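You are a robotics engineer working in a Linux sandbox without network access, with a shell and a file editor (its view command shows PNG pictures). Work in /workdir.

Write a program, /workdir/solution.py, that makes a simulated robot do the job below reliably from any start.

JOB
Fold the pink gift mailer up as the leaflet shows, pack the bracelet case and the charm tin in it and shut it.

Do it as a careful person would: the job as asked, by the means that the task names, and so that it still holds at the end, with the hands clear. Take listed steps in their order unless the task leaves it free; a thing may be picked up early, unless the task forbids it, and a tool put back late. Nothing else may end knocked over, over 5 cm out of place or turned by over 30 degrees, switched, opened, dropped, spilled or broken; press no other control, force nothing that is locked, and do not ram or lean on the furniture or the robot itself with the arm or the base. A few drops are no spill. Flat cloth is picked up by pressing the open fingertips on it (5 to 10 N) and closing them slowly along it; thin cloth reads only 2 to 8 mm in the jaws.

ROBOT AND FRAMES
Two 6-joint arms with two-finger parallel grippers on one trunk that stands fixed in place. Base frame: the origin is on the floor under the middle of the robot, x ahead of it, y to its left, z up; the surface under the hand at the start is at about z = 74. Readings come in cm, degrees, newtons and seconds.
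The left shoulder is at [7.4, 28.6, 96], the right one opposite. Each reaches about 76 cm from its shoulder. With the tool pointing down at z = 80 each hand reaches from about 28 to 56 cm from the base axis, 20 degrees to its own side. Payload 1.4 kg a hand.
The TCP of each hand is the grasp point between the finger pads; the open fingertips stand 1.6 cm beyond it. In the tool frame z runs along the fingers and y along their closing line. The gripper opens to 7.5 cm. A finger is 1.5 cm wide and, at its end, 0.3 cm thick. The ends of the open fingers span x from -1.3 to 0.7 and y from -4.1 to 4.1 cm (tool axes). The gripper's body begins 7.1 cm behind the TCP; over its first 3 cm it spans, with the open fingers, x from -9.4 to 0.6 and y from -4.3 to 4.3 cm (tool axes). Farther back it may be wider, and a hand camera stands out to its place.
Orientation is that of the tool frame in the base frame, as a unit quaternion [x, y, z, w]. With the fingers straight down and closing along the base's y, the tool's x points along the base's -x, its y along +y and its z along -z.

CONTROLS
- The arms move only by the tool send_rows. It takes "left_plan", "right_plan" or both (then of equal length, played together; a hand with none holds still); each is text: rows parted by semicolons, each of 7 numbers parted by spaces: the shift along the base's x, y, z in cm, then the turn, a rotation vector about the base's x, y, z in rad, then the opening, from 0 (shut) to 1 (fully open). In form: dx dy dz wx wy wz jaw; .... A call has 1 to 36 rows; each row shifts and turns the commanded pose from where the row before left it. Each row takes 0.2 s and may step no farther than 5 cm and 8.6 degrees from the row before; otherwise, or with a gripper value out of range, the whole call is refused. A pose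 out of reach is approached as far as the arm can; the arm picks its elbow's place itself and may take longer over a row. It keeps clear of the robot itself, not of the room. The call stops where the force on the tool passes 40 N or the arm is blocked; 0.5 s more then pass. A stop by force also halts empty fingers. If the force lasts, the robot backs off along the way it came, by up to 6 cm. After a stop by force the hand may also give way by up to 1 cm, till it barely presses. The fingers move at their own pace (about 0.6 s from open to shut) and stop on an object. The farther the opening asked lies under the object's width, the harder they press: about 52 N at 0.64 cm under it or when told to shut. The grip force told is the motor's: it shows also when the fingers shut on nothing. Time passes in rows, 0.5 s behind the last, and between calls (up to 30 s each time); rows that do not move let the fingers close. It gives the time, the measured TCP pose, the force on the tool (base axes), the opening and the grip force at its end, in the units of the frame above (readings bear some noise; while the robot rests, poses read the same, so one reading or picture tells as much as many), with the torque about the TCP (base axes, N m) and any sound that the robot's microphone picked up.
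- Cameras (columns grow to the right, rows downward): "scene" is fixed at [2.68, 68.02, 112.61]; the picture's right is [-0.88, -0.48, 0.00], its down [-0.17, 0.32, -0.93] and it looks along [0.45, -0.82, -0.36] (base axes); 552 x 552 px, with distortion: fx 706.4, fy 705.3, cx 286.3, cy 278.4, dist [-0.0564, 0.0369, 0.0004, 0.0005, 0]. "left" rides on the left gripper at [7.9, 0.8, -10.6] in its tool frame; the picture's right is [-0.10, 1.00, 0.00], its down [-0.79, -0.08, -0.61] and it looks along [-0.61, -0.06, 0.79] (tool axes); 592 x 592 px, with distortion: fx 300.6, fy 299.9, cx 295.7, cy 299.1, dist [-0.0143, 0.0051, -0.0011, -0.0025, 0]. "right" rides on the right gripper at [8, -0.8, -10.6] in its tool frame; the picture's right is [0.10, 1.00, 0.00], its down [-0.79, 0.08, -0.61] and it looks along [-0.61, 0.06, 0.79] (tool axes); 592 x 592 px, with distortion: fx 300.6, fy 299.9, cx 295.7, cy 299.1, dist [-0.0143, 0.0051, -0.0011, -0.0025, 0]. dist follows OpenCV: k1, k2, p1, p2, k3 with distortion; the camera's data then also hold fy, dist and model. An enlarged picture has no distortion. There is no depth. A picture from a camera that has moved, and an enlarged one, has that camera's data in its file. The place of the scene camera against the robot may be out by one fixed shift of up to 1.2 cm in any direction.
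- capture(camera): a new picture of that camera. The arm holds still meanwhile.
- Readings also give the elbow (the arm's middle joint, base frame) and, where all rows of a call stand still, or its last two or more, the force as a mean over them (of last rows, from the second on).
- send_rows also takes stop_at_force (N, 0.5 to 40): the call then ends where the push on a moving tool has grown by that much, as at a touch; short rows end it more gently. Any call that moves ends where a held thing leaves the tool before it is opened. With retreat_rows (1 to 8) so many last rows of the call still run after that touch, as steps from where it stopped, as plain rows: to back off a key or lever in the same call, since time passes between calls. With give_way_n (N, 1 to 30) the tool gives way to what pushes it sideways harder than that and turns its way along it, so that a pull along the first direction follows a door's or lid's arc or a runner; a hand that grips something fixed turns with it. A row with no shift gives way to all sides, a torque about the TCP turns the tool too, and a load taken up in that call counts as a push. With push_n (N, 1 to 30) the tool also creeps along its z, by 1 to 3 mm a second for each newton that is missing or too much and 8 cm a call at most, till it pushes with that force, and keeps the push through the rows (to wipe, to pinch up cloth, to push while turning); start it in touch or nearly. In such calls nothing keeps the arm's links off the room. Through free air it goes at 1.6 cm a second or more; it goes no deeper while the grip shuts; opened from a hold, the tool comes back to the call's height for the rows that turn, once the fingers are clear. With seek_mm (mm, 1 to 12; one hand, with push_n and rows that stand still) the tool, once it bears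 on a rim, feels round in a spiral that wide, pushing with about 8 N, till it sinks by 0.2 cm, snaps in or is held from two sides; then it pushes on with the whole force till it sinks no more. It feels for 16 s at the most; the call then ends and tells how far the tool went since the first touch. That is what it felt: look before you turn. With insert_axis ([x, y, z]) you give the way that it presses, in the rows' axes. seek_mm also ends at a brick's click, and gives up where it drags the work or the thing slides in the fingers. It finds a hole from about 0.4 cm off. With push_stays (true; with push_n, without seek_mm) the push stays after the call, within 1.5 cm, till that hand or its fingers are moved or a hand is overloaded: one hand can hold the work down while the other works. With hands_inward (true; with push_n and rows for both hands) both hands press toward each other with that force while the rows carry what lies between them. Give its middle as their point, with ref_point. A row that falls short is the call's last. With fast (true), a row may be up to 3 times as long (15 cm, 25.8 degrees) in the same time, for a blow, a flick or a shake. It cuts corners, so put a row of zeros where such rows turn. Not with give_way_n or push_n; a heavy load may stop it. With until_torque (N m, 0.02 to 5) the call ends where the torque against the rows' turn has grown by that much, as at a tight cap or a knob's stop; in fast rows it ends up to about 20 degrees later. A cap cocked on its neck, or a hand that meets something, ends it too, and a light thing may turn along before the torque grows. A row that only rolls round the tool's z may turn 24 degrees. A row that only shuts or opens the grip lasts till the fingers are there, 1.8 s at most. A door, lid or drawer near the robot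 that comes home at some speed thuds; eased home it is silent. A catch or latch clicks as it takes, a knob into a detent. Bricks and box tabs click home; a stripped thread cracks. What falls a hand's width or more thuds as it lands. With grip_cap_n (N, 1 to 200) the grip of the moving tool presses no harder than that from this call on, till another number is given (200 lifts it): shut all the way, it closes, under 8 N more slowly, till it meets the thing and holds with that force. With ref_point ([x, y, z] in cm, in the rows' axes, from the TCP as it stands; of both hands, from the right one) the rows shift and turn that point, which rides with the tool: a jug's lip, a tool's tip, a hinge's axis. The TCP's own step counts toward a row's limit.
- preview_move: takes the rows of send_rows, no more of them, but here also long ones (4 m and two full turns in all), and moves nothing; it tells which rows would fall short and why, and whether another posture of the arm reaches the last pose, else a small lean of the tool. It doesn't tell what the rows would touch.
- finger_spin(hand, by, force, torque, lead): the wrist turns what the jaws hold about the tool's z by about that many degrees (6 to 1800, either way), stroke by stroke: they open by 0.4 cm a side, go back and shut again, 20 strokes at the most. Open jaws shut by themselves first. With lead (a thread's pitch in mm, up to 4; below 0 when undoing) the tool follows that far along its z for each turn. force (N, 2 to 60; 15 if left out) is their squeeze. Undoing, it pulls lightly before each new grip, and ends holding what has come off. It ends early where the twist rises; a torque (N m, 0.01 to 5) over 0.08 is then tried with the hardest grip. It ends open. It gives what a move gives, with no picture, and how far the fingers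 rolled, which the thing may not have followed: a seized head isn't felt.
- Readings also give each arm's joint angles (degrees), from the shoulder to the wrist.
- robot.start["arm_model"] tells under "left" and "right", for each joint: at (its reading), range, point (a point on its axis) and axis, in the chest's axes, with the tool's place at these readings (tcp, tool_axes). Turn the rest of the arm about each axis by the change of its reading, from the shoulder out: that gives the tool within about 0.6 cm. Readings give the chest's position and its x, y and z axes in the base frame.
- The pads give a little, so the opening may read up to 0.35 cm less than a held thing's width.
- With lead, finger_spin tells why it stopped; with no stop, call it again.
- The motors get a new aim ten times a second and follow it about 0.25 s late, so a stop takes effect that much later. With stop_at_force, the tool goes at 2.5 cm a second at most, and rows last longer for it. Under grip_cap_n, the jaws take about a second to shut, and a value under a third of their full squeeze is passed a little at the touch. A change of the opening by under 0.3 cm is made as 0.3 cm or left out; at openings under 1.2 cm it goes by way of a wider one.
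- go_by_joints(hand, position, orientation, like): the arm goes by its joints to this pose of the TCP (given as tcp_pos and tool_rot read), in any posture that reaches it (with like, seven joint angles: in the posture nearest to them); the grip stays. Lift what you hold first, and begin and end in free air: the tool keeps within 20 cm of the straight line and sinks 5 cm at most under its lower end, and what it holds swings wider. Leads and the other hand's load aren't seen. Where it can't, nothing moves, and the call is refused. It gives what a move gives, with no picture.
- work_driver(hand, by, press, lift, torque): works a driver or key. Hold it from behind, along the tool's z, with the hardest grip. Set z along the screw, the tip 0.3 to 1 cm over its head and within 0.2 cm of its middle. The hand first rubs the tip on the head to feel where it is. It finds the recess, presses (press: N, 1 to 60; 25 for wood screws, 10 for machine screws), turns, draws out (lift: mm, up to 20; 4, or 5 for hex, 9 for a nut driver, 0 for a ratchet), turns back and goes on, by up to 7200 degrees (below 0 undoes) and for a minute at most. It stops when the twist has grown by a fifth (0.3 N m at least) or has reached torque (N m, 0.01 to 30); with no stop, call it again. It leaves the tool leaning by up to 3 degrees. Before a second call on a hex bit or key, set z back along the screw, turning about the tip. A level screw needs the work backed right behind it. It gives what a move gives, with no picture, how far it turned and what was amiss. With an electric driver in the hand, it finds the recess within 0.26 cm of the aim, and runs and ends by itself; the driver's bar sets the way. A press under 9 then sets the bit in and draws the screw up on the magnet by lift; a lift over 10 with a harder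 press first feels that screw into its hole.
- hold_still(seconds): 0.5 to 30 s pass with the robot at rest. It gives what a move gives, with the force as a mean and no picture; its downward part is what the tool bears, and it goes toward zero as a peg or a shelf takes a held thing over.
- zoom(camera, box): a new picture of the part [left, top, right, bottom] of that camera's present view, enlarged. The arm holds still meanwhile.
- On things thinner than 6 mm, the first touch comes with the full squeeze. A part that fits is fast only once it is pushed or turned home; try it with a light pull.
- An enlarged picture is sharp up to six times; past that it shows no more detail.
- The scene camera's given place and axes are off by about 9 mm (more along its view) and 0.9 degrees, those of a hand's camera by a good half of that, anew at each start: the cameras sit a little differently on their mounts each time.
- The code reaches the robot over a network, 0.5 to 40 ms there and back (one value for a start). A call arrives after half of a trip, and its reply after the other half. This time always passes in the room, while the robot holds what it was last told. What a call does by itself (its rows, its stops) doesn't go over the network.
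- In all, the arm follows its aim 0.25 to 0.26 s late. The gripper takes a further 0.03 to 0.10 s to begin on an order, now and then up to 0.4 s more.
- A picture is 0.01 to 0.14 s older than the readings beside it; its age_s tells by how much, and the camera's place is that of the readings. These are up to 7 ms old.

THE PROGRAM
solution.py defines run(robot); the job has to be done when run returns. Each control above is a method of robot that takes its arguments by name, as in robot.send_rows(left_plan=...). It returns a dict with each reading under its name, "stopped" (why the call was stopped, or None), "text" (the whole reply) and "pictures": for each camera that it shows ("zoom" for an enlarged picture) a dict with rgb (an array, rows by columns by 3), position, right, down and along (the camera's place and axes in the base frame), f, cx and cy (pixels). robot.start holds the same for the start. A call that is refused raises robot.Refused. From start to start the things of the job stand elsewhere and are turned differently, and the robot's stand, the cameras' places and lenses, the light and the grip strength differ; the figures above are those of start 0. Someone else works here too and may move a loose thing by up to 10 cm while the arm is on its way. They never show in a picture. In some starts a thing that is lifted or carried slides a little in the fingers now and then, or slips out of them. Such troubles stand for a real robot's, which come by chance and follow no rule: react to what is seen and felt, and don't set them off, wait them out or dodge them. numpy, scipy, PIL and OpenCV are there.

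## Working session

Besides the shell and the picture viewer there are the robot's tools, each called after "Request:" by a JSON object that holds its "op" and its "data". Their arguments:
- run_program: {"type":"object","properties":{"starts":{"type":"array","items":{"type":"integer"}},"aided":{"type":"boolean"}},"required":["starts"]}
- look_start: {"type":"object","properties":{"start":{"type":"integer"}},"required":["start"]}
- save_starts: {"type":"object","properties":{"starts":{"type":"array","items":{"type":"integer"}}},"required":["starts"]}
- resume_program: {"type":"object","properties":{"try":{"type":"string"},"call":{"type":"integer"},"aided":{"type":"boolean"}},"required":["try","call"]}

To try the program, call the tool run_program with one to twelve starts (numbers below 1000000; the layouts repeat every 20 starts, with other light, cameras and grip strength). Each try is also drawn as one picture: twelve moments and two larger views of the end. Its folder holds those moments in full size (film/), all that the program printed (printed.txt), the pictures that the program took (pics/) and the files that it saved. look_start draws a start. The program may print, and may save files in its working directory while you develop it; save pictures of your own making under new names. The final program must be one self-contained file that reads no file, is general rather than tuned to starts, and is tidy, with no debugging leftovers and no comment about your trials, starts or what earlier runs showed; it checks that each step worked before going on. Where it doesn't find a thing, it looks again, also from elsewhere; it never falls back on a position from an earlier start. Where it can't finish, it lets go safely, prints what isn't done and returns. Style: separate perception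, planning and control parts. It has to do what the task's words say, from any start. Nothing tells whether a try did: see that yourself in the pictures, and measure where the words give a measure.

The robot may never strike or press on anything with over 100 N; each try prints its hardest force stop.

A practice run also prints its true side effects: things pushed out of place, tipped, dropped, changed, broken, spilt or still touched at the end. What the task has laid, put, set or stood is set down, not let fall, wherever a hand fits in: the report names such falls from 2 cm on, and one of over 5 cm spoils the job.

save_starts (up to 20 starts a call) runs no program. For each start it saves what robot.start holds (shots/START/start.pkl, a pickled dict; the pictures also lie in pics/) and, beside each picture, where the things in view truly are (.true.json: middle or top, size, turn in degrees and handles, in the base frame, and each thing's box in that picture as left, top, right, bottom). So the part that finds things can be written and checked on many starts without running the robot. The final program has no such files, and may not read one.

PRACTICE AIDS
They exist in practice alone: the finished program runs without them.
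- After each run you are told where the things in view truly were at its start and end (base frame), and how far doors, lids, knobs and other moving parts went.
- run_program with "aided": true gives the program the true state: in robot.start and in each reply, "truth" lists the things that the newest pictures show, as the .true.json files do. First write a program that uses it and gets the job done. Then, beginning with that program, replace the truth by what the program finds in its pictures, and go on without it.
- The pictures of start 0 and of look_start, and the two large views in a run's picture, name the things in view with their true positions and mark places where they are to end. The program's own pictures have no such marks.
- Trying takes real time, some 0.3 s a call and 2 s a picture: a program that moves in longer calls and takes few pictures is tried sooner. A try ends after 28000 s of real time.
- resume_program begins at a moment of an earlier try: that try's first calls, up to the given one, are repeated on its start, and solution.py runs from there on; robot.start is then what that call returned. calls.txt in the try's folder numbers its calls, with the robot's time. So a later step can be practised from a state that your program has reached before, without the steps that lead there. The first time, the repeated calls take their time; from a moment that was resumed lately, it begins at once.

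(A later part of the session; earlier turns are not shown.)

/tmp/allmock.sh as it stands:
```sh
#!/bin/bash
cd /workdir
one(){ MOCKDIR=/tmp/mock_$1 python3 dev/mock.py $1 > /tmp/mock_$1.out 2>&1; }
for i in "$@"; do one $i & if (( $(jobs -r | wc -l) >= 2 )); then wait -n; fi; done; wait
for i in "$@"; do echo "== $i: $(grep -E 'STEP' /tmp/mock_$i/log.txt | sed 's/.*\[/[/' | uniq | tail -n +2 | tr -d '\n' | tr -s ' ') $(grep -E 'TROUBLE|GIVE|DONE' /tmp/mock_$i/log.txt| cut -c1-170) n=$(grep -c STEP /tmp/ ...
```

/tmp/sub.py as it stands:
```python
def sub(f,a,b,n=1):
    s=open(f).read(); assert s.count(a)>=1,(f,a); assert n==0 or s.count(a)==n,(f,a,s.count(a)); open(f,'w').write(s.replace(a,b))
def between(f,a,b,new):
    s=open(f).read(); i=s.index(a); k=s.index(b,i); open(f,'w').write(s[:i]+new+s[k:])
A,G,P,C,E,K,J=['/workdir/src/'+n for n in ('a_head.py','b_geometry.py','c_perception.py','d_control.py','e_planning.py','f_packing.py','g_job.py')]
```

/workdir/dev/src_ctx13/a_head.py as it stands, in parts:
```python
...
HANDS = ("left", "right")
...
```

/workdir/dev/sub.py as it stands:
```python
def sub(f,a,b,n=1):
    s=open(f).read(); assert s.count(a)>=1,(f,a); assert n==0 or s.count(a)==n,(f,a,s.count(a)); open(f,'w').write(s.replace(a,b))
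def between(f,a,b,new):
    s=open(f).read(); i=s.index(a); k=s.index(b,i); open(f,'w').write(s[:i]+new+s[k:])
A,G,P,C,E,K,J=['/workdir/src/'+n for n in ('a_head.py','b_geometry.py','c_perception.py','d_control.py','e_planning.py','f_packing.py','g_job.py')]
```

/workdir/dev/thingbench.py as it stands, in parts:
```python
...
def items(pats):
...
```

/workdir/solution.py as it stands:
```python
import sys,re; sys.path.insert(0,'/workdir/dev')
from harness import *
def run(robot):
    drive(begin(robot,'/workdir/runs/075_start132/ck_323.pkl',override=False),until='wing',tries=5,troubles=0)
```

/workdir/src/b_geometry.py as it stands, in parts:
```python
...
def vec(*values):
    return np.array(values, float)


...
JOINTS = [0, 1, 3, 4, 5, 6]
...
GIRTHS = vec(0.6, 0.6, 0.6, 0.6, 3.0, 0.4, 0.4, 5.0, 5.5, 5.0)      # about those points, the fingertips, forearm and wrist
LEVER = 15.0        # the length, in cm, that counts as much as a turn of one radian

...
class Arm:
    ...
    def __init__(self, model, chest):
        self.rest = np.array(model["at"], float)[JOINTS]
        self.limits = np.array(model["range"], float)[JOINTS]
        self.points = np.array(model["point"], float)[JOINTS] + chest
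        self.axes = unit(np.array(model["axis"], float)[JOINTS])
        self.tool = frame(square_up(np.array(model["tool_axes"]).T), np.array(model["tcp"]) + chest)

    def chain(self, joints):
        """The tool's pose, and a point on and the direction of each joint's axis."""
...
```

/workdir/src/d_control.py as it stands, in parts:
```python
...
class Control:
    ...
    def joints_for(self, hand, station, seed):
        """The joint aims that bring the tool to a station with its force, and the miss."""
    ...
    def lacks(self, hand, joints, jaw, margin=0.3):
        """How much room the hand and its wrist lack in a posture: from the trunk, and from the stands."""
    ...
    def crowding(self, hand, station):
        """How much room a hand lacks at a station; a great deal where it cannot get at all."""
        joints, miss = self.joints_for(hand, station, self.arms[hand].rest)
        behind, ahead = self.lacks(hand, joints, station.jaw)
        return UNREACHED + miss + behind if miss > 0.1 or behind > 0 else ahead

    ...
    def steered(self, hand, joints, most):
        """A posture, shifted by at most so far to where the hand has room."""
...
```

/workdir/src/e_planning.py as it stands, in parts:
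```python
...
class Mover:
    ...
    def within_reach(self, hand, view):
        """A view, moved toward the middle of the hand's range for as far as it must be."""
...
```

View /workdir/runs/076_start132/film.png

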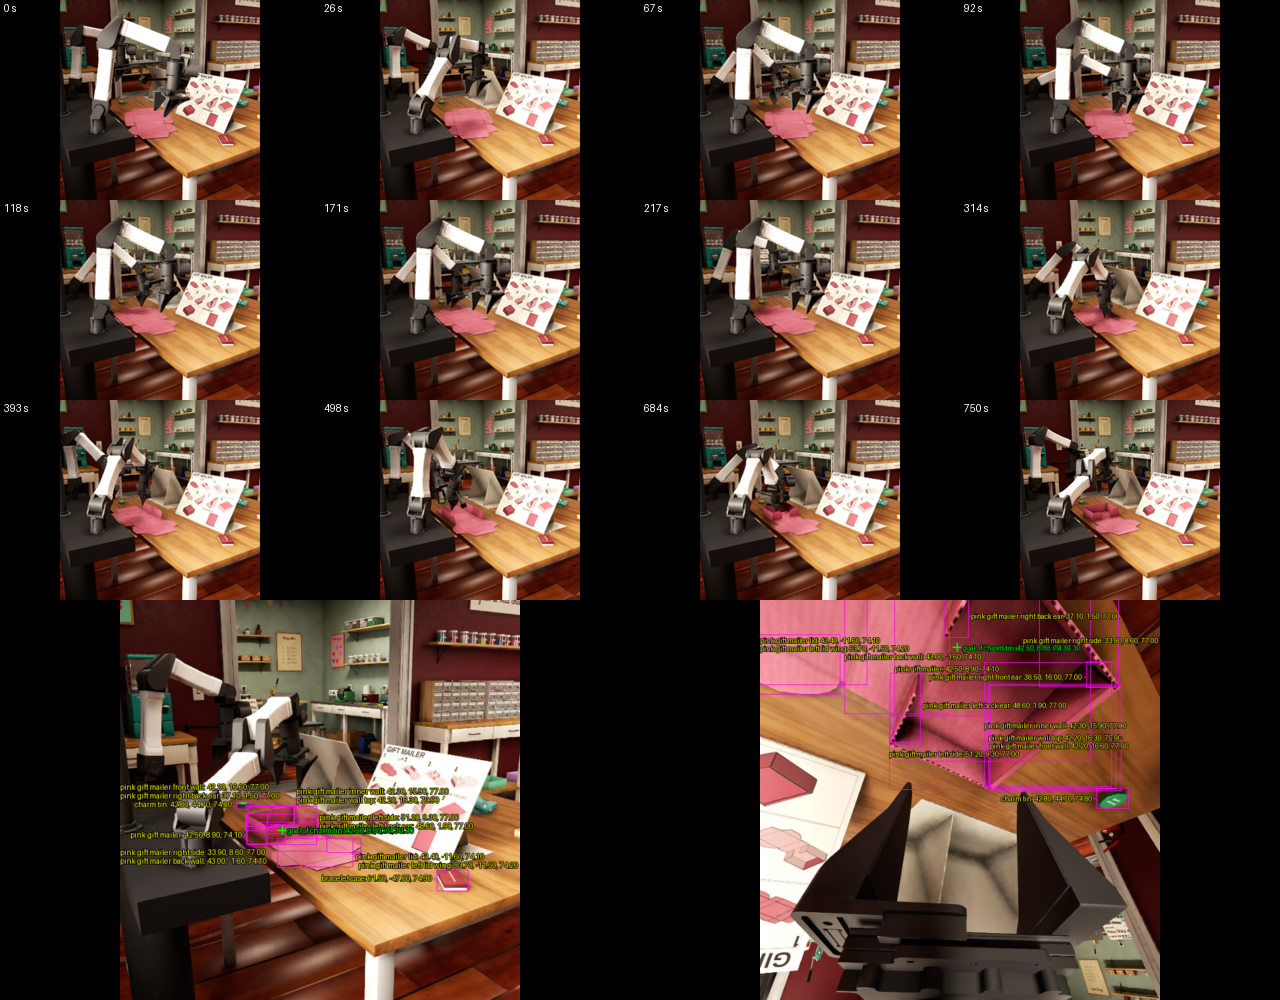

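```bash
cd /workdir; tail -4 runs/076_start132/calls.txt | cut -c1-1800; ls runs/076_start132 runs/076_start132/film | tr '\n' ' '
```

```text
390 741.0 s send_rows
391 745.7 s send_rows
392 745.8 s capture
393 749.5 s send_rows
runs/076_start132: calls.txt ck_323.pkl film film.png log.txt pics printed.txt solution.py  runs/076_start132/film: 00_0s.png 01_26s.png 02_67s.png 03_92s.png 04_118s.png 05_171s.png 06_217s.png 07_314s.png 08_393s.png 09_498s.png 10_684s.png 11_750s.png 
```

```bash
cd /workdir; cat > /tmp/t.py <<'E'
import sys,pickle; sys.path.insert(0,'/workdir/dev')
import os; os.chdir('/tmp')
from harness import *
d=pickle.load(open('/workdir/runs/076_start132/ck_323.pkl','rb')); j=d['obj']; c=j.control
j.fix(TRAY); hand='right'; s=-1; y=-3; side=1; back=0
views = [j.at((0, y, 3 + back / 2), -s * 90, 14 + back, s * 90, JAW, ref=SIGHT), j.at((2.5 * side - 1.5, y, 3 + back / 2), -s * 15, 10 + back, s * 150, JAW, ref=SIGHT)]
q=[]
for v in views:
    w=j.within_reach(hand,v); g,miss=c.joints_for(hand,w,c.arms[hand].rest); q.append(g); print(w.point, g, miss, c.crowding(hand,w))
print(c.arms[hand].limits.T, j.pose)
for k in np.linspace(0,1,17):
    qq=q[0]+k*(q[1]-q[0]); p=c.arms[hand].chain(qq)[0]; st=c.steered(hand,qq,1.5*min(k,1-k)*16); print(qq.round(0),p[:3,3].round(1),p[:3,2].round(2),c.lacks(hand,qq,None,2.5),st.round(0))
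E
python3 /tmp/t.py
```

```text
[40.44  5.97 77.  ] [ 44.31  49.43  42.23  73.53  78.13 -46.61] 0.0010648309251771605 0
[41.44  6.01 77.  ] [43.58 62.7  16.87 85.4  90.45 26.64] 0.005782825635094142 0
[[-148.  -88.    2.  -88.    2. -118.]
 [ 173.  118.  175.   88.  178.  118.]] [40.33  8.97  2.1 ]
[ 44.  49.  42.  74.  78. -47.] [41.6  5.2 94.1] [ 0.04  0.32 -0.95] (np.float64(0.0), 0) [ 44.  49.  42.  74.  78. -47.]
[ 44.  50.  41.  74.  79. -42.] [41.6  5.1 94.2] [ 0.05  0.31 -0.95] (np.float64(0.0), 0) [ 44.  50.  41.  74.  79. -42.]
[ 44.  51.  39.  75.  80. -37.] [41.5  5.1 94.2] [ 0.06  0.3  -0.95] (np.float64(0.0), 0) [ 44.  51.  39.  75.  80. -37.]
[ 44.  52.  37.  76.  80. -33.] [41.5  5.  94.2] [ 0.07  0.3  -0.95] (np.float64(0.0), 0) [ 44.  52.  37.  76.  80. -33.]
[ 44.  53.  36.  76.  81. -28.] [41.4  5.  94.2] [ 0.08  0.29 -0.96] (np.float64(0.0), 0) [ 44.  53.  36.  76.  81. -28.]
[ 44.  54.  34.  77.  82. -24.] [41.4  5.1 94.2] [ 0.09  0.28 -0.96] (np.float64(0.0), 0) [ 44.  54.  34.  77.  82. -24.]
[ 44.  54.  33.  78.  83. -19.] [41.4  5.1 94.2] [ 0.1   0.27 -0.96] (np.float64(0.0), 0) [ 44.  54.  33.  78.  83. -19.]
[ 44.  55.  31.  79.  84. -15.] [41.3  5.2 94.2] [ 0.11  0.26 -0.96] (np.float64(0.0), 0) [ 44.  55.  31.  79.  84. -15.]
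[ 44.  56.  30.  79.  84. -10.] [41.3  5.3 94.2] [ 0.12  0.25 -0.96] (np.float64(0.0), 0) [ 44.  56.  30.  79.  84. -10.]
[44. 57. 28. 80. 85. -5.] [41.3  5.4 94.3] [ 0.13  0.24 -0.96] (np.float64(0.0), 0) [44. 57. 28. 80. 85. -5.]
[44. 58. 26. 81. 86. -1.] [41.3  5.5 94.3] [ 0.13  0.23 -0.96] (np.float64(0.0), 0) [44. 58. 26. 81. 86. -1.]
[44. 59. 25. 82. 87.  4.] [41.3  5.6 94.3] [ 0.14  0.22 -0.96] (np.float64(0.0), 0) [44. 59. 25. 82. 87.  4.]
[44. 59. 23. 82. 87.  8.] [41.3  5.8 94.2] [ 0.15  0.21 -0.97] (np.float64(0.0), 0) [44. 59. 23. 82. 87.  8.]
[44. 60. 22. 83. 88. 13.] [41.4  5.9 94.2] [ 0.16  0.2  -0.97] (np.float64(0.0), 0) [44. 60. 22. 83. 88. 13.]
[44. 61. 20. 84. 89. 17.] [41.4  6.1 94.2] [ 0.17  0.19 -0.97] (np.float64(0.0), 0) [44. 61. 20. 84. 89. 17.]
[44. 62. 18. 85. 90. 22.] [41.5  6.3 94.2] [ 0.18  0.18 -0.97] (np.float64(0.0), 0) [44. 62. 18. 85. 90. 22.]
[44. 63. 17. 85. 90. 27.] [41.6  6.4 94.2] [ 0.19  0.17 -0.97] (np.float64(0.0), 0) [44. 63. 17. 85. 90. 27.]
```

```bash
cd /workdir; cat dev/mock.py | head -70; cat dev/allmock.sh
```

```text
"""Dry run of solution.py on a purely kinematic robot (blank pictures): catches crashes and reach faults."""
import sys,os,pickle,json,runpy
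sys.path.insert(0,'/workdir/dev')
from harness import *
from clear import *
CONTROL=[None]
_play=Control.play
def play(self,*a,**k): CONTROL[0]=self; return _play(self,*a,**k)
Control.play=play
class Mock:
    class Refused(Exception): pass
    def __init__(s,i,ck=None):
        s.start=pickle.load(open(f'/workdir/shots/{i}/start.pkl','rb')); T={}
        for c in ['scene','left','right']:
            for t in json.load(open(f'/workdir/shots/{i}/pics/000_{c}.true.json'))['things']: T[t['name']]=t
        s.start['truth']=list(T.values()); s.cur={k:v for k,v in s.start.items() if k!='pictures'}
        s.arms={h:Arm(s.start['arm_model'][h],np.array(s.start['chest position'])) for h in HANDS}
        s.mount={h:invert(s.pose(h))@Picture(s.start['pictures'][h],h,0,0,0).pose for h in HANDS}
        if ck:
            s.start['truth']=[]
            o=pickle.load(open(ck,'rb'))['obj']; c=getattr(o,'control',o); s.cur={k:v for k,v in c.reading.items() if k not in('pictures','truth')}
        s.cur['text']=''; s.cur['stopped']=None; s.P={h:s.pose(h) for h in HANDS}
    def pose(s,h): return frame(Rotation.from_quat(s.cur[h+'_tool_rot']).as_matrix(),s.cur[h+'_tcp_pos'])
    def send_rows(s,left_plan=None,right_plan=None,**kw):
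        s.cur=dict(s.cur); s.k=getattr(s,'k',0)+1
        R={h:np.array([[float(v) for v in r.split()] for r in pl.split(';')]) for h,pl in (('left',left_plan),('right',right_plan)) if pl}
        q={h:np.array(s.cur[h+'_joint angles'])[JOINTS] for h in HANDS}; n=len(next(iter(R.values()))); assert n<=36; G=[]
        for k in range(n):
            for h in R:
                r=R[h][k]; assert np.linalg.norm(r[:3])<=5 and np.degrees(np.linalg.norm(r[3:6]))<=8.6 and 0<=r[6]<=1,r
                s.P[h]=frame(cv2.Rodrigues(r[3:6])[0]@s.P[h][:3,:3],s.P[h][:3,3]+r[:3]); q[h]=s.arms[h].solve(s.P[h],q[h])
            C={h:s.arms[h].chain(q[h]) for h in HANDS}
            G.append((hand_gap(C['left'],C['right']),min(body_gap(C[h]) for h in R),min(np.vstack(hull(C[h][0],0)[1:])[:,2].min() for h in R)-TABLE,min(stand_gap(C[h],CFG['job'].room) for h in R)))
        G=np.min(G,0)
        if (G<(4.0,1.0,0.7,0.0)).any():
            fr=[f for f in traceback.extract_stack() if '/src/' in f.filename and 'control' not in f.filename and f.name not in ('work','<lambda>')]
            print('CLOSE call',s.k,list(R),'hands %.1f body %.1f table %.1f stand %.1f'%tuple(G),' > '.join('%s:%d'%(f.name,f.lineno) for f in fr))
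        for h in R:
            s.cur[h+'_tcp_pos']=s.P[h][:3,3].tolist(); s.cur[h+'_tool_rot']=Rotation.from_matrix(s.P[h][:3,:3]).as_quat().tolist()
            s.cur[h+'_joint angles']=np.insert(q[h],2,0).tolist(); s.cur[h+'_grip_width']=R[h][-1,6]*7.5
            s.cur.pop(h+'_mean force',None); st=CONTROL[0].station[h]; s.cur[h+'_force']=list(-st.push+(0,0,10*(not st.push.any() and any(f.name=='feel_down' for f in traceback.extract_stack()))))
            if any(f.name=='lift_edge' for f in traceback.extract_stack()): s.cur[h+'_grip_width']=max(6.5,s.cur[h+'_grip_width'])
        s.cur['t']+=0.2*n+0.5
        return s.cur
    def hold_still(s,seconds): return s.cur
    def go_by_joints(s,hand,**k): s.P[hand]=s.pose(hand); return s.cur
    def capture(s,camera):
        p=dict(s.start['pictures'][camera]); p['rgb']=p['rgb']*0+100
        if camera!='scene':
            T=s.P[camera]@s.mount[camera]; p.update(position=T[:3,3],right=T[:3,0],down=T[:3,1],along=T[:3,2])
        return dict(text='',stopped=None,pictures={camera:p,'zoom':p})
    def zoom(s,camera,box): return s.capture(camera)
if __name__=='__main__':
    sys.argv[2:]=[os.path.abspath(a) for a in sys.argv[2:]]; D=os.environ.get('MOCKDIR','/tmp/mock'); os.makedirs(D,exist_ok=True); os.chdir(D)
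    START=int(sys.argv[1]); runpy.run_path(os.environ.get('SOL','/workdir/solution.py'))['run'](Mock(int(sys.argv[1]),sys.argv[2] if len(sys.argv)>2 else None)); print('mock ok')
#!/bin/bash
cd /workdir
one(){ SOL=/tmp/sol_mock.py MOCKDIR=/tmp/mock_$1 python3 dev/mock.py $1 > /tmp/mock_$1.out 2>&1; }
for i in "$@"; do one $i & if (( $(jobs -r | wc -l) >= 2 )); then wait -n; fi; done; wait
for i in "$@"; do echo "== $i: $(grep -E 'STEP' /tmp/mock_$i/log.txt | sed 's/.*\[/[/' | uniq | tail -n +2 | tr -d '\n' | tr -s ' ') $(grep -E 'TROUBLE|GIVE|DONE' /tmp/mock_$i/log.txt| cut -c1-170) n=$(grep -c STEP /tmp/mock_$i/log.txt)"; awk '/CLOSE/{for(i=1;i<=NF;i++){if($i=="hands")h=$(i+1); if($i=="body")b=$(i+1); if($i=="table")t=$(i+1); if($i=="stand")s=$(i+1)} if(h<3.5||b<0.5||t<0.7||s<0)print} /Error|Traceback/{print}' /tmp/mock_$i.out | head -${NL:-3}; done
```

```bash
cd /workdir; python3 - <<'E'
import sys; sys.path.insert(0,'/workdir/dev')
from sub import *
sub('/workdir/dev/mock.py',"            C={h:s.arms[h].chain(q[h]) for h in HANDS}\n","""            C={h:s.arms[h].chain(q[h]) for h in HANDS}
            for h in R:
                p,pts,ax=C[h]; Jm=np.vstack([np.cross(ax,p[:3,3]-pts).T/100,ax.T]); Fm=np.linalg.inv(Jm.T)[:3]*vec(1,1,1,.12,.12,.12)
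                a=np.linalg.norm(SIGNS@Fm.T,axis=1).max(); fr=[f.name for f in traceback.extract_stack() if '/src/' in f.filename and 'control' not in f.filename and f.name not in ('work','<lambda>')]
                key=h[0]+' '+'>'.join(fr[-2:])
                if a>AMP.get(key,(0,))[0]: AMP[key]=(a,q[h].round(0))
""")
sub('/workdir/dev/mock.py',"CONTROL=[None]\n","CONTROL=[None]; AMP={}\nimport itertools; SIGNS=np.array(list(itertools.product((-1,1),repeat=6)))\n")
sub('/workdir/dev/mock.py',"print('mock ok')","print('mock ok'); [print('AMP %.0f'%v[0],k,v[1]) for k,v in sorted(AMP.items(),key=lambda kv:-kv[1][0])]")
E
dev/allmock.sh 12 13 19 3 >/dev/null; for i in 12 13 19 3; do grep AMP /tmp/mock_$i.out | head -9; echo; done; grep AMP /tmp/mock_12.out | grep lift_edge
```

```text
AMP 47 r pack>slide_thing [-17.  74.  28.  56.  90.  -0.]
AMP 45 r look>picture_from [ 48.  56.  29.  83.  81. -41.]
AMP 35 r lift_edge>come_over [44. 54. 34. 82. 92. 25.]
AMP 25 r find_thing>picture_from [-20.  52.  42.  85.  90.  -0.]
AMP 24 r roll_front>come_over [45. 49. 44. 76. 91. 25.]
AMP 23 r take>come_over [-20.  51.  45.  83.  89.  -5.]
AMP 22 l slide_mailer>come_over [ 25.  63.  46.  58.  79. -44.]
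AMP 21 l bring_mailer>slide_mailer [ 25.  64.  48.  56.  79. -44.]
AMP 20 r park>rise [ 33.  55.  49.  57.  59. -51.]

AMP 43 r find_thing>picture_from [-37.  58.  30.  83.  90.  -0.]
AMP 40 r take>come_over [-37.  58.  31.  82.  89.  -5.]
AMP 37 r look>picture_from [45. 54. 32. 82. 93. 30.]
AMP 26 l calibrate>picture_from [ 49.  65.  41.  85. 100. -10.]
AMP 23 l find_thing>picture_from [ 47.  62.  44.  84. 100. -10.]
AMP 17 r pack>carry_in [-40.  53.  57.  68.  68. -86.]
AMP 16 r pack>take [-40.  53.  59.  65.  68. -86.]
AMP 15 r slide_mailer>park [41. 38. 61. 71. 92. 26.]
AMP 15 r pictures_of_table>picture_from [29. 39. 62. 79. 90.  9.]

AMP 228 r grip_side>come_over [ 34.  75.  17.  68.  59. -49.]
AMP 95 r fold_ear>grip_side [ 34.  75.  21.  64.  59. -49.]
AMP 93 r let_go>rise [ 34.  73.  21.  66.  59. -49.]
AMP 32 r fold_ear>let_go [ 34.  71.  35.  53.  59. -49.]
AMP 30 r look>picture_from [ 44.  52.  37.  80.  80. -45.]
AMP 28 r lift_edge>come_over [ 29.  63.  39.  76.  91. -61.]
AMP 26 r park>rise [ 34.  62.  41.  53.  59. -49.]
AMP 23 r fold_wing>lift_edge [ 29.  63.  44.  71.  91. -61.]
AMP 20 l fold_side>fold_over [ 11.  62.  49.  61.  69. -78.]

AMP 37 r look>picture_from [45. 55. 32. 82. 93. 30.]
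AMP 31 r find_thing>picture_from [45. 53. 36. 79. 92. 25.]
AMP 15 l calibrate>picture_from [ 43.  55.  61.  75. 101. -16.]
AMP 15 r slide_mailer>park [41. 38. 61. 71. 92. 26.]
AMP 15 r pictures_of_table>picture_from [29. 39. 62. 79. 90.  9.]
AMP 15 l pictures_of_table>picture_from [29. 39. 62. 79. 90.  9.]
AMP 15 r find_thing>park [42. 41. 62. 61. 90. -2.]
AMP 15 r calibrate>picture_from [ 43.  53.  64.  73. 101. -16.]
AMP 14 r carry_in>rise [ 43.  49.  65.  50.  74. -45.]

AMP 35 r lift_edge>come_over [44. 54. 34. 82. 92. 25.]
AMP 15 l lift_edge>come_over [ 26.  57.  61.  60.  91. -64.]
AMP 15 l fold_side>lift_edge [ 26.  59.  62.  56.  91. -64.]
AMP 15 l lift_edge>squeeze [ 26.  63.  62.  53.  88. -64.]
AMP 14 r fold_wing>lift_edge [ 27.  52.  64.  61.  91. -63.]
AMP 13 r lift_edge>squeeze [ 27.  60.  68.  50.  88. -63.]
AMP 11 r fold_flap>lift_edge [ 25.  49.  88.  49. 110.  29.]
AMP 10 l lift_inner>lift_edge [ 20.  45.  95.  49. 116.  23.]
```

```bash
cd /workdir; python3 - <<'E'
import sys; sys.path.insert(0,'/workdir/dev')
from sub import *
sub(G,'''        self.limits = np.array(model["range"], float)[JOINTS]
''','''        self.limits = np.array(model["range"], float)[JOINTS]
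        self.limits[2, 0] = max(self.limits[2, 0], LEAST_ELBOW)
''')
sub(G,"LEVER = 15.0 ","LEAST_ELBOW = 26.0  # on a straighter arm the joints' friction reads as a great force\nLEVER = 15.0 ")
E
dev/allmock.sh $(seq 0 19) | cut -c1-170; for i in $(seq 0 19); do grep AMP /tmp/mock_$i.out | head -1; done | sort -k2 -n -r | head -5
```

```text
== 0: [ 41.2 -7.4 -25. ][35. 6. 0.][40. 6. 0.][37. 6. 0.][39. 6. 0.] DONE #711 t=996 n=17
== 1: [43.4 15.3 29. ][41. 12. 0.][41. 6. 0.] DONE #682 t=957 n=17
CLOSE call 1 ['left', 'right'] hands 50.5 body -0.9 table 26.8 stand 9.0 survey:249 > pictures_of_table:228 > park:128
== 2: [33.1 -1. 25. ][30. 6. 0.][40. 6. 0.][38. 6. 0.][32. 6. 0.][38. 6. 0.][32. 6. 0.][39. 6. 0.] DONE #795 t=1108 n=17
== 3: [31.2 3.2 10. ][29. 6. 0.][40. 6. 0.][37. 6. 0.][31. 6. 0.][37. 6. 0.][31. 6. 0.][39. 6. 0.] DONE #782 t=1101 n=18
== 4: [45.8 0.4 -3. ][38. 6. 0.][40. 6. 0.] DONE #679 t=940 n=18
== 5: [ 36.6 1.1 -22. ][32. 6. 0.][40. 6. 0.][34. 6. 0.][38. 6. 0.][34. 6. 0.][39. 6. 0.] DONE #768 t=1074 n=17
== 6: [41.1 7.3 11. ][36. 6. 0.][40. 6. 0.][38. 6. 0.] DONE #690 t=961 n=17
== 7: [35.2 -0.4 -1. ][33. 6. 0.][40. 6. 0.][35. 6. 0.][38. 6. 0.][35. 6. 0.][39. 6. 0.] DONE #778 t=1085 n=17
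== 8: [ 40.2 -0.7 -15. ][35. 6. 0.][40. 6. 0.][37. 6. 0.][39. 6. 0.] DONE #700 t=982 n=17
== 9: [38.3 -3. 18. ][33. 6. 0.][40. 6. 0.][35. 6. 0.][38. 6. 0.][35. 6. 0.][39. 6. 0.] DONE #775 t=1084 n=17
== 10: [32.3 10.9 -7. ][30. 6. 0.][40. 6. 0.][38. 6. 0.][32. 6. 0.][38. 6. 0.][32. 6. 0.][39. 6. 0.] DONE #795 t=1111 n=17
== 11: [ 32.3 -1.7 -12. ][28. 6. 0.][40. 6. 0.][36. 6. 0.][31. 6. 0.][37. 6. 0.][31. 6. 0.][39. 6. 0.] DONE #784 t=1115 n=17
CLOSE call 254 ['right'] hands 3.4 body 13.1 table 4.3 stand 5.8 fold_ear:110 > sweep_ear:384
== 12: [ 45.3 4.5 -20. ][39. 9. 0.] DONE #640 t=902 n=18
== 13: [36.3 -1.9 10. ][28. 6. 0.][40. 6. 0.][36. 6. 0.][30. 6. 0.][37. 6. 0.][30. 6. 0.][39. 6. 0.] DONE #800 t=1141 n=18
CLOSE call 40 ['right'] hands 20.7 body 21.1 table 6.7 stand -0.1 set_out:75 > bring_side:41 > bring_mailer:38 > slide_mailer:141
CLOSE call 257 ['right'] hands 3.4 body 12.1 table 4.3 stand 6.1 fold_ear:110 > sweep_ear:384
== 14: [38.2 3.9 -3. ][34. 6. 0.][40. 6. 0.][36. 6. 0.][39. 6. 0.] DONE #701 t=975 n=17
== 15: [ 42.7 2.5 -11. ][37. 6. 0.][40. 6. 0.] DONE #651 t=905 n=17
== 16: [39.7 8.4 7. ][33. 6. 0.][40. 6. 0.][35. 6. 0.][38. 6. 0.][35. 6. 0.][39. 6. 0.] DONE #750 t=1052 n=17
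== 17: [ 33.8 0.1 -29. ][34. 6. 0.][40. 6. 0.][36. 6. 0.][39. 6. 0.] DONE #719 t=1002 n=17
== 18: [40.1 6.6 21. ][37. 6. 0.][40. 6. 0.] DONE #654 t=911 n=17
== 19: [47.6 19.2 14. ][41. 12. 0.][41. 6. 0.] DONE #677 t=950 n=17
AMP 50 r take>come_over [-25.  68.  28.  81.  68. -83.]
AMP 50 r find_thing>picture_from [-13.  61.  28.  66.  90.  -0.]
AMP 45 r look>picture_from [ 48.  56.  29.  83.  81. -41.]
AMP 43 r find_thing>picture_from [-37.  58.  30.  83.  90.  -0.]
AMP 41 l find_thing>picture_from [-25.  58.  31.  74.  90.   0.]
```

```bash
cd /workdir; ls; wc -l src/*.py; cat dev/sol_drive.py; ls runs | tail -12
```

```text
dev
pics
runs
shots
solution.py
src
start0
    24 src/a_head.py
   203 src/b_geometry.py
   613 src/c_perception.py
   290 src/d_control.py
   596 src/e_planning.py
   246 src/f_packing.py
   251 src/g_job.py
  2223 total
import sys,re; sys.path.insert(0,'/workdir/dev')
from harness import *
def run(robot):
    drive(begin(robot,override=False),tries=5,troubles=4)
072_start9
073_start9
074_start0
075_start121
075_start122
075_start123
075_start124
075_start127
075_start128
075_start132
075_start133
076_start132
```

```bash
cd /workdir; cat src/g_job.py
```

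```text
MOST_TRIES = 10
LOCK = "roll the front wall and lock its tabs"
COVER_RANGES = {"back": (10, 94), "lid": (0, 94), "flap": (40, 100), "far wing": (20, 100), "near wing": (20, 100)}


class Job(Packer):
    """The order of the work: each step is chosen by what the last look showed."""

    def __init__(self, robot):
        super().__init__(robot)
        self.overbend = {}
        self.tries = Counter()
        self.passed = set()
        self.calibrated = self.seated = self.pressed = False

    def bring_mailer(self, left=(), right=()):
        """Slides the mailer square to the robot, to where each hand reaches some places and the stands leave room."""
        card = surface_points(panel_frames(frame(None, TABLE * EZ), self.estimate.angles), 1.0)

        def fault(pose, margin):
            x, y, yaw = pose
            lacks = [self.room.edge + 8.5 - x, self.room.overlap(carry(frame(turn(EZ, yaw), (x, y, 0)), card)) + 0.8]
            crowding = [self.control.crowding(hand, self.at(*place, mailer=pose + (shift, 0, 0)))
                        for hand, places in zip(HANDS, (left, right)) for place in places for shift in (-margin, margin)]
            return max(0, max(lacks) + margin, *crowding) + (abs(yaw) > 4 or not 3.5 < y < 14)

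        if fault(self.pose, 0.3) == 0:
            return
        goal = min((vec(x, y, 0) for x in np.arange(27, 44) for y in (6, 9, 12)),
                   key=lambda pose: 10 * fault(pose, 1.3) + abs(pose[0] - 38.5) + 0.5 * pose[1])
        for _ in range(3):
            if fault(self.pose, 0.3) <= fault(goal, 0.9) or (np.abs(self.pose - goal) < (0.6, 1.5, 2)).all():
                break
            self.clear_way(goal)
            with self.checked("left", -3, self.standing(*EARS)):
                self.slide_mailer(goal)

    def bring_side(self, side):
        self.bring_mailer(left=[((side * 11.5, 4, 0.5), -90, 4.5, 90 - side * 90, JAW, (0, 0, -28)),
                                ((side * 15.9, 5.5, 0.6), -90, 22, 90 + 5 * side, 0)],
                          right=[((0, -6, 0), 70, 25, -100, 0)])

    def bring_wing(self, side):
        self.bring_mailer(left=[((0, -17, 0), -90, 38, 90, 0)],
                          right=[((side * 10.3, -22, 0.5), 90, 4.5, 90 - side * 90, JAW, (0, 0, -28)),
                                 ((side * 14.6, -23.5, 0.6), 90, 36, -90, 0)])

    def bring_ear(self, side, end):
        sweeper, holder = HANDS[::end]
        self.bring_mailer(**{sweeper: [((side * 11.4, end * 12, z), -end * 90, 38, end * 90, 0) for z in (2.5, 9)],
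                             holder: [((side * 9.2 * (not self.locked), -end * 4.4, 4.0), end * 90, 35, -end * 90, 4)]})

    def bring_front(self):
        self.bring_mailer(left=[((0, 21.5, z), 0, 48, 90, 0) for z in (0.5, 9)] + [((0, 7.3, 1.6), 0)],
                          right=[((-9.3, -1.8, 1.3), 90, 30, -90, 4), ((-5.5, 7.9, 6.2), -45, 45, -105, 0, (0, -5, -27))])

    def bring_lid(self):
        self.bring_mailer(left=[((0, 7.3, 3.8), 0)],
                          right=[((0, -29, 2.3), 0, 90 - self.angle("flap"), -90, 3), ((0, -21, 16.5), 0, -16, -90, 3)])

    def bend_for(self, hinge, rest, most):
        """How far to bend a crease for it to rest at an angle; farther each time it has come back short."""
        if hinge in self.overbend:
            self.overbend[hinge] += np.clip((rest - self.angle(hinge)) / 0.657, 3, 8) * (self.angle(hinge) > rest - 20)
        return int(min(self.overbend.setdefault(hinge, 10 + rest / 0.657), most))

    def push_for(self, hinge):
        """How hard to bear on a panel's edge; harder each time it has slipped away."""
        return min(6 + 1.5 * self.tries[f"fold the {hinge}"], 12)

    def set_out(self):
        self.calibrate()
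        self.bring_side(1)
        self.calibrate()
        self.calibrated = True

    def lift_inner(self):
        with self.checked("left", 6, {"inner": (0, 24)}):
            self.park("right")
            self.lift_edge("left", Crease(0, INNER_Y, 90, 5.47), 0)

    def fold_side(self, side):
        hinge = SIDES[side] + " side"
        self.bring_side(side)
        if self.angle(hinge) < 5:
            with self.checked("left", 0, {hinge: (0, 24)}, side):
                self.park("right")
                self.lift_edge("left", Crease(side * SIDE_X, 4, 90 - side * 90, 5.73), -90)
        if self.angle(hinge) >= 5:
            with self.checked("left", 0, {hinge: (0, 100)}, side):
                self.come_over("left", self.at((side * 15, 6, 3), -90, 22, 90, 0))
                self.hold_down("right", 0, -6, 70, 25, -100)
                self.fold_over("left", Crease(side * SIDE_X, 5.5, 90 - side * 90, 5.73), -90, 22, 90 + 5 * side,
                               min(self.angle(hinge), 55), self.bend_for(hinge, 83, 150), self.push_for(hinge))

    def fold_ear(self, side, end):
        hinge = f"{SIDES[side]} {'front' if end > 0 else 'back'} ear"
        sweeper, holder = HANDS[::end]
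        self.bring_ear(side, end)
        start, stop = max(self.angle(hinge) - 12, 0), self.bend_for(hinge, 91 if end > 0 else 96, 162)
        brushed = self.standing(*[name for name in HINGES if SIDES[side] + " side" in hinge_chain(name)])
        with self.checked(sweeper, end * 4, brushed | {hinge: (0, 104)}, side):
            self.come_over(sweeper, self.at((side * 11, end * 13, 9), -end * 90, 35, end * 90, 0))
            if self.locked:
                self.pinch_front()
            else:
                self.grip_side(holder, side, -end * 4.4)
            self.sweep_ear(sweeper, side, end, start, stop)
            self.rise(sweeper)
            self.let_go(holder)

    def fold_front(self):
        self.bring_front()
        if any(self.short_of(name + " front ear", 81) for name in SIDES.values()):
            return
        with self.guarded():
            if self.locked:
                self.park("right")
            else:
                self.roll_front()
                self.work_wall_down()
            self.press_front(7.6, 8.1, 7.2)
            self.seated = self.control.clicked or (self.locked and self.tries[LOCK] > 3)
        if self.control.clicked or self.seated:
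            self.fix(TRAY)
        else:
            self.fixed, self.hoped = set(), TRAY
            self.estimate.expect("front", 52, 4)
            self.look("left", 6, self.standing(*EARS) | {"front": (0, 70), "roll": (0, 60), "inner": (6, 90)})
        self.look("right", -3, {name + " back ear": (50, 110) for name in SIDES.values()})

    def fold_wing(self, side):
        hinge = SIDES[side] + " wing"
        self.bring_wing(side)
        if self.angle(hinge) < 5:
            with self.checked("right", -18, {hinge: (0, 24)}, side):
                self.park("left")
                self.lift_edge("right", Crease(side * WING_X, -22, 90 - side * 90, 4.9), 90)
        if self.angle(hinge) >= 5:
            with self.checked("right", -18, {hinge: (0, 102)}, side):
                self.come_over("right", self.at((side * 14, -23.5, 3), 90, 36, -90, 0))
                self.hold_down("left", 0, -17, -90, 38, 90)
                self.fold_over("right", Crease(side * WING_X, -23.5, 90 - side * 90, 4.9), 90, 36, -90,
                               min(self.angle(hinge), 55), self.bend_for(hinge, 93, 165), self.push_for(hinge))

    def fold_flap(self):
        crease = Crease(0, FLAP_Y, -90, 4.78)
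        if self.angle("flap") < 5:
            with self.checked("right", -24, {"flap": (0, 24)}):
                self.park("left")
                self.lift_edge("right", crease, 0)
        if self.angle("flap") >= 5:
            with self.checked("right", -24, {"flap": (0, 100)}):
                self.come_over("right", self.at((0, -33, 3), 0, 25, -90, 0))
                self.hold_down("left", 0, -17, -90, 38, 90)
                self.fold_over("right", crease, 0, 25, -90, min(self.angle("flap"), 55),
                               self.bend_for("flap", 65, 130), self.push_for("flap"))

    def fill(self, thing):
        if not any(self.packed(other) for other in THINGS):
            self.bring_lid()
        self.pack(thing)

    def shut(self):
        with self.checked("left", 0):
            self.park("right")
            self.pinch_front()
            if self.lid_lies():
                self.lift_lid()
                self.look("right", -17, {"back": (0, 28), "lid": (-4, 20), "flap": (40, 84)}, alone=False)
            if self.lid_lies():
                raise Trouble("the lid did not stay up")
            self.unsure.update(COVER_RANGES)
            self.raise_back()
            self.close_lid()
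            for hinge, angle in COVER.items():
                self.estimate.expect(hinge, angle, 3)
            self.hoped = COVER

    def press_shut(self):
        """Presses on the lid's front end and the wall beside it, so that the lid lies flush with its flap and wings all in."""
        with self.checked("left", 0, COVER_RANGES):
            self.fixed, self.hoped = self.fixed - set(COVER), COVER
            self.park("right")
            self.press_front(7.1, 7.5)
            self.pressed = True

    def short_of(self, hinge, angle):
        """Whether a crease needs more folding; a little less will do once it has passed, or been tried three times."""
        slack = max(4 * ((hinge, angle) in self.passed), 3 * (self.tries[f"fold the {hinge}"] - 2))
        if self.loose(hinge) and self.angle(hinge) < angle - slack:
            return True
        self.passed.add((hinge, angle))
        return False

    def next_step(self):
        """The first step of the leaflet that is not done, as its name and how to do it; None at the end."""
        if self.room is None:
            return "find the blank", self.survey
        if self.lost:
            return "find the mailer again", self.find_mailer
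        if not self.calibrated:
            return "lay out the blank", self.set_out
        if not self.locked and self.angle("inner") < 4:
            return "lift the inner wall", self.lift_inner
        for side, name in SIDES.items():
            if self.short_of(name + " side", 72):
                return f"fold the {name} side", lambda: self.fold_side(side)
        if self.angle("back") < 30:
            for side, name in reversed(SIDES.items()):
                for end, word, least in ((1, "front", 81), (-1, "back", 89 if self.seated else 70)):
                    if self.short_of(f"{name} {word} ear", least):
                        return f"fold the {name} {word} ear", lambda: self.fold_ear(side, end)
            if not self.seated:
                return LOCK, self.fold_front
            for side, name in SIDES.items():
                if self.short_of(name + " wing", 88):
                    return f"fold the {name} wing", lambda: self.fold_wing(side)
            if self.short_of("flap", 54):
                return "fold the flap", self.fold_flap
            for thing in THINGS:
                if not self.packed(thing):
                    return f"pack the {thing.name}", lambda: self.fill(thing)
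        if self.angle("back") + self.angle("lid") < 150:
            return "shut the lid", self.shut
        return None if self.closed and self.pressed else ("press the lid home", self.press_shut)

    def work(self):
        """Does step after step; returns the name of the one at which it had to give up, if any."""
        while step := self.next_step():
            name, do = step
            self.tries[name] += 1
            if self.tries[name] > MOST_TRIES:
                return name
            try:
                do()
            except Trouble as trouble:
                print(f"Could not {name}: {trouble}.")
                self.back_off()
                self.lost = True
        return None


def run(robot):
    job = Job(robot)
    undone = job.work()
    with suppress(Trouble):
        job.park(*HANDS)
    print(f"Not done: {undone}, and the steps after it." if undone else "The mailer is folded, packed and shut.")
```

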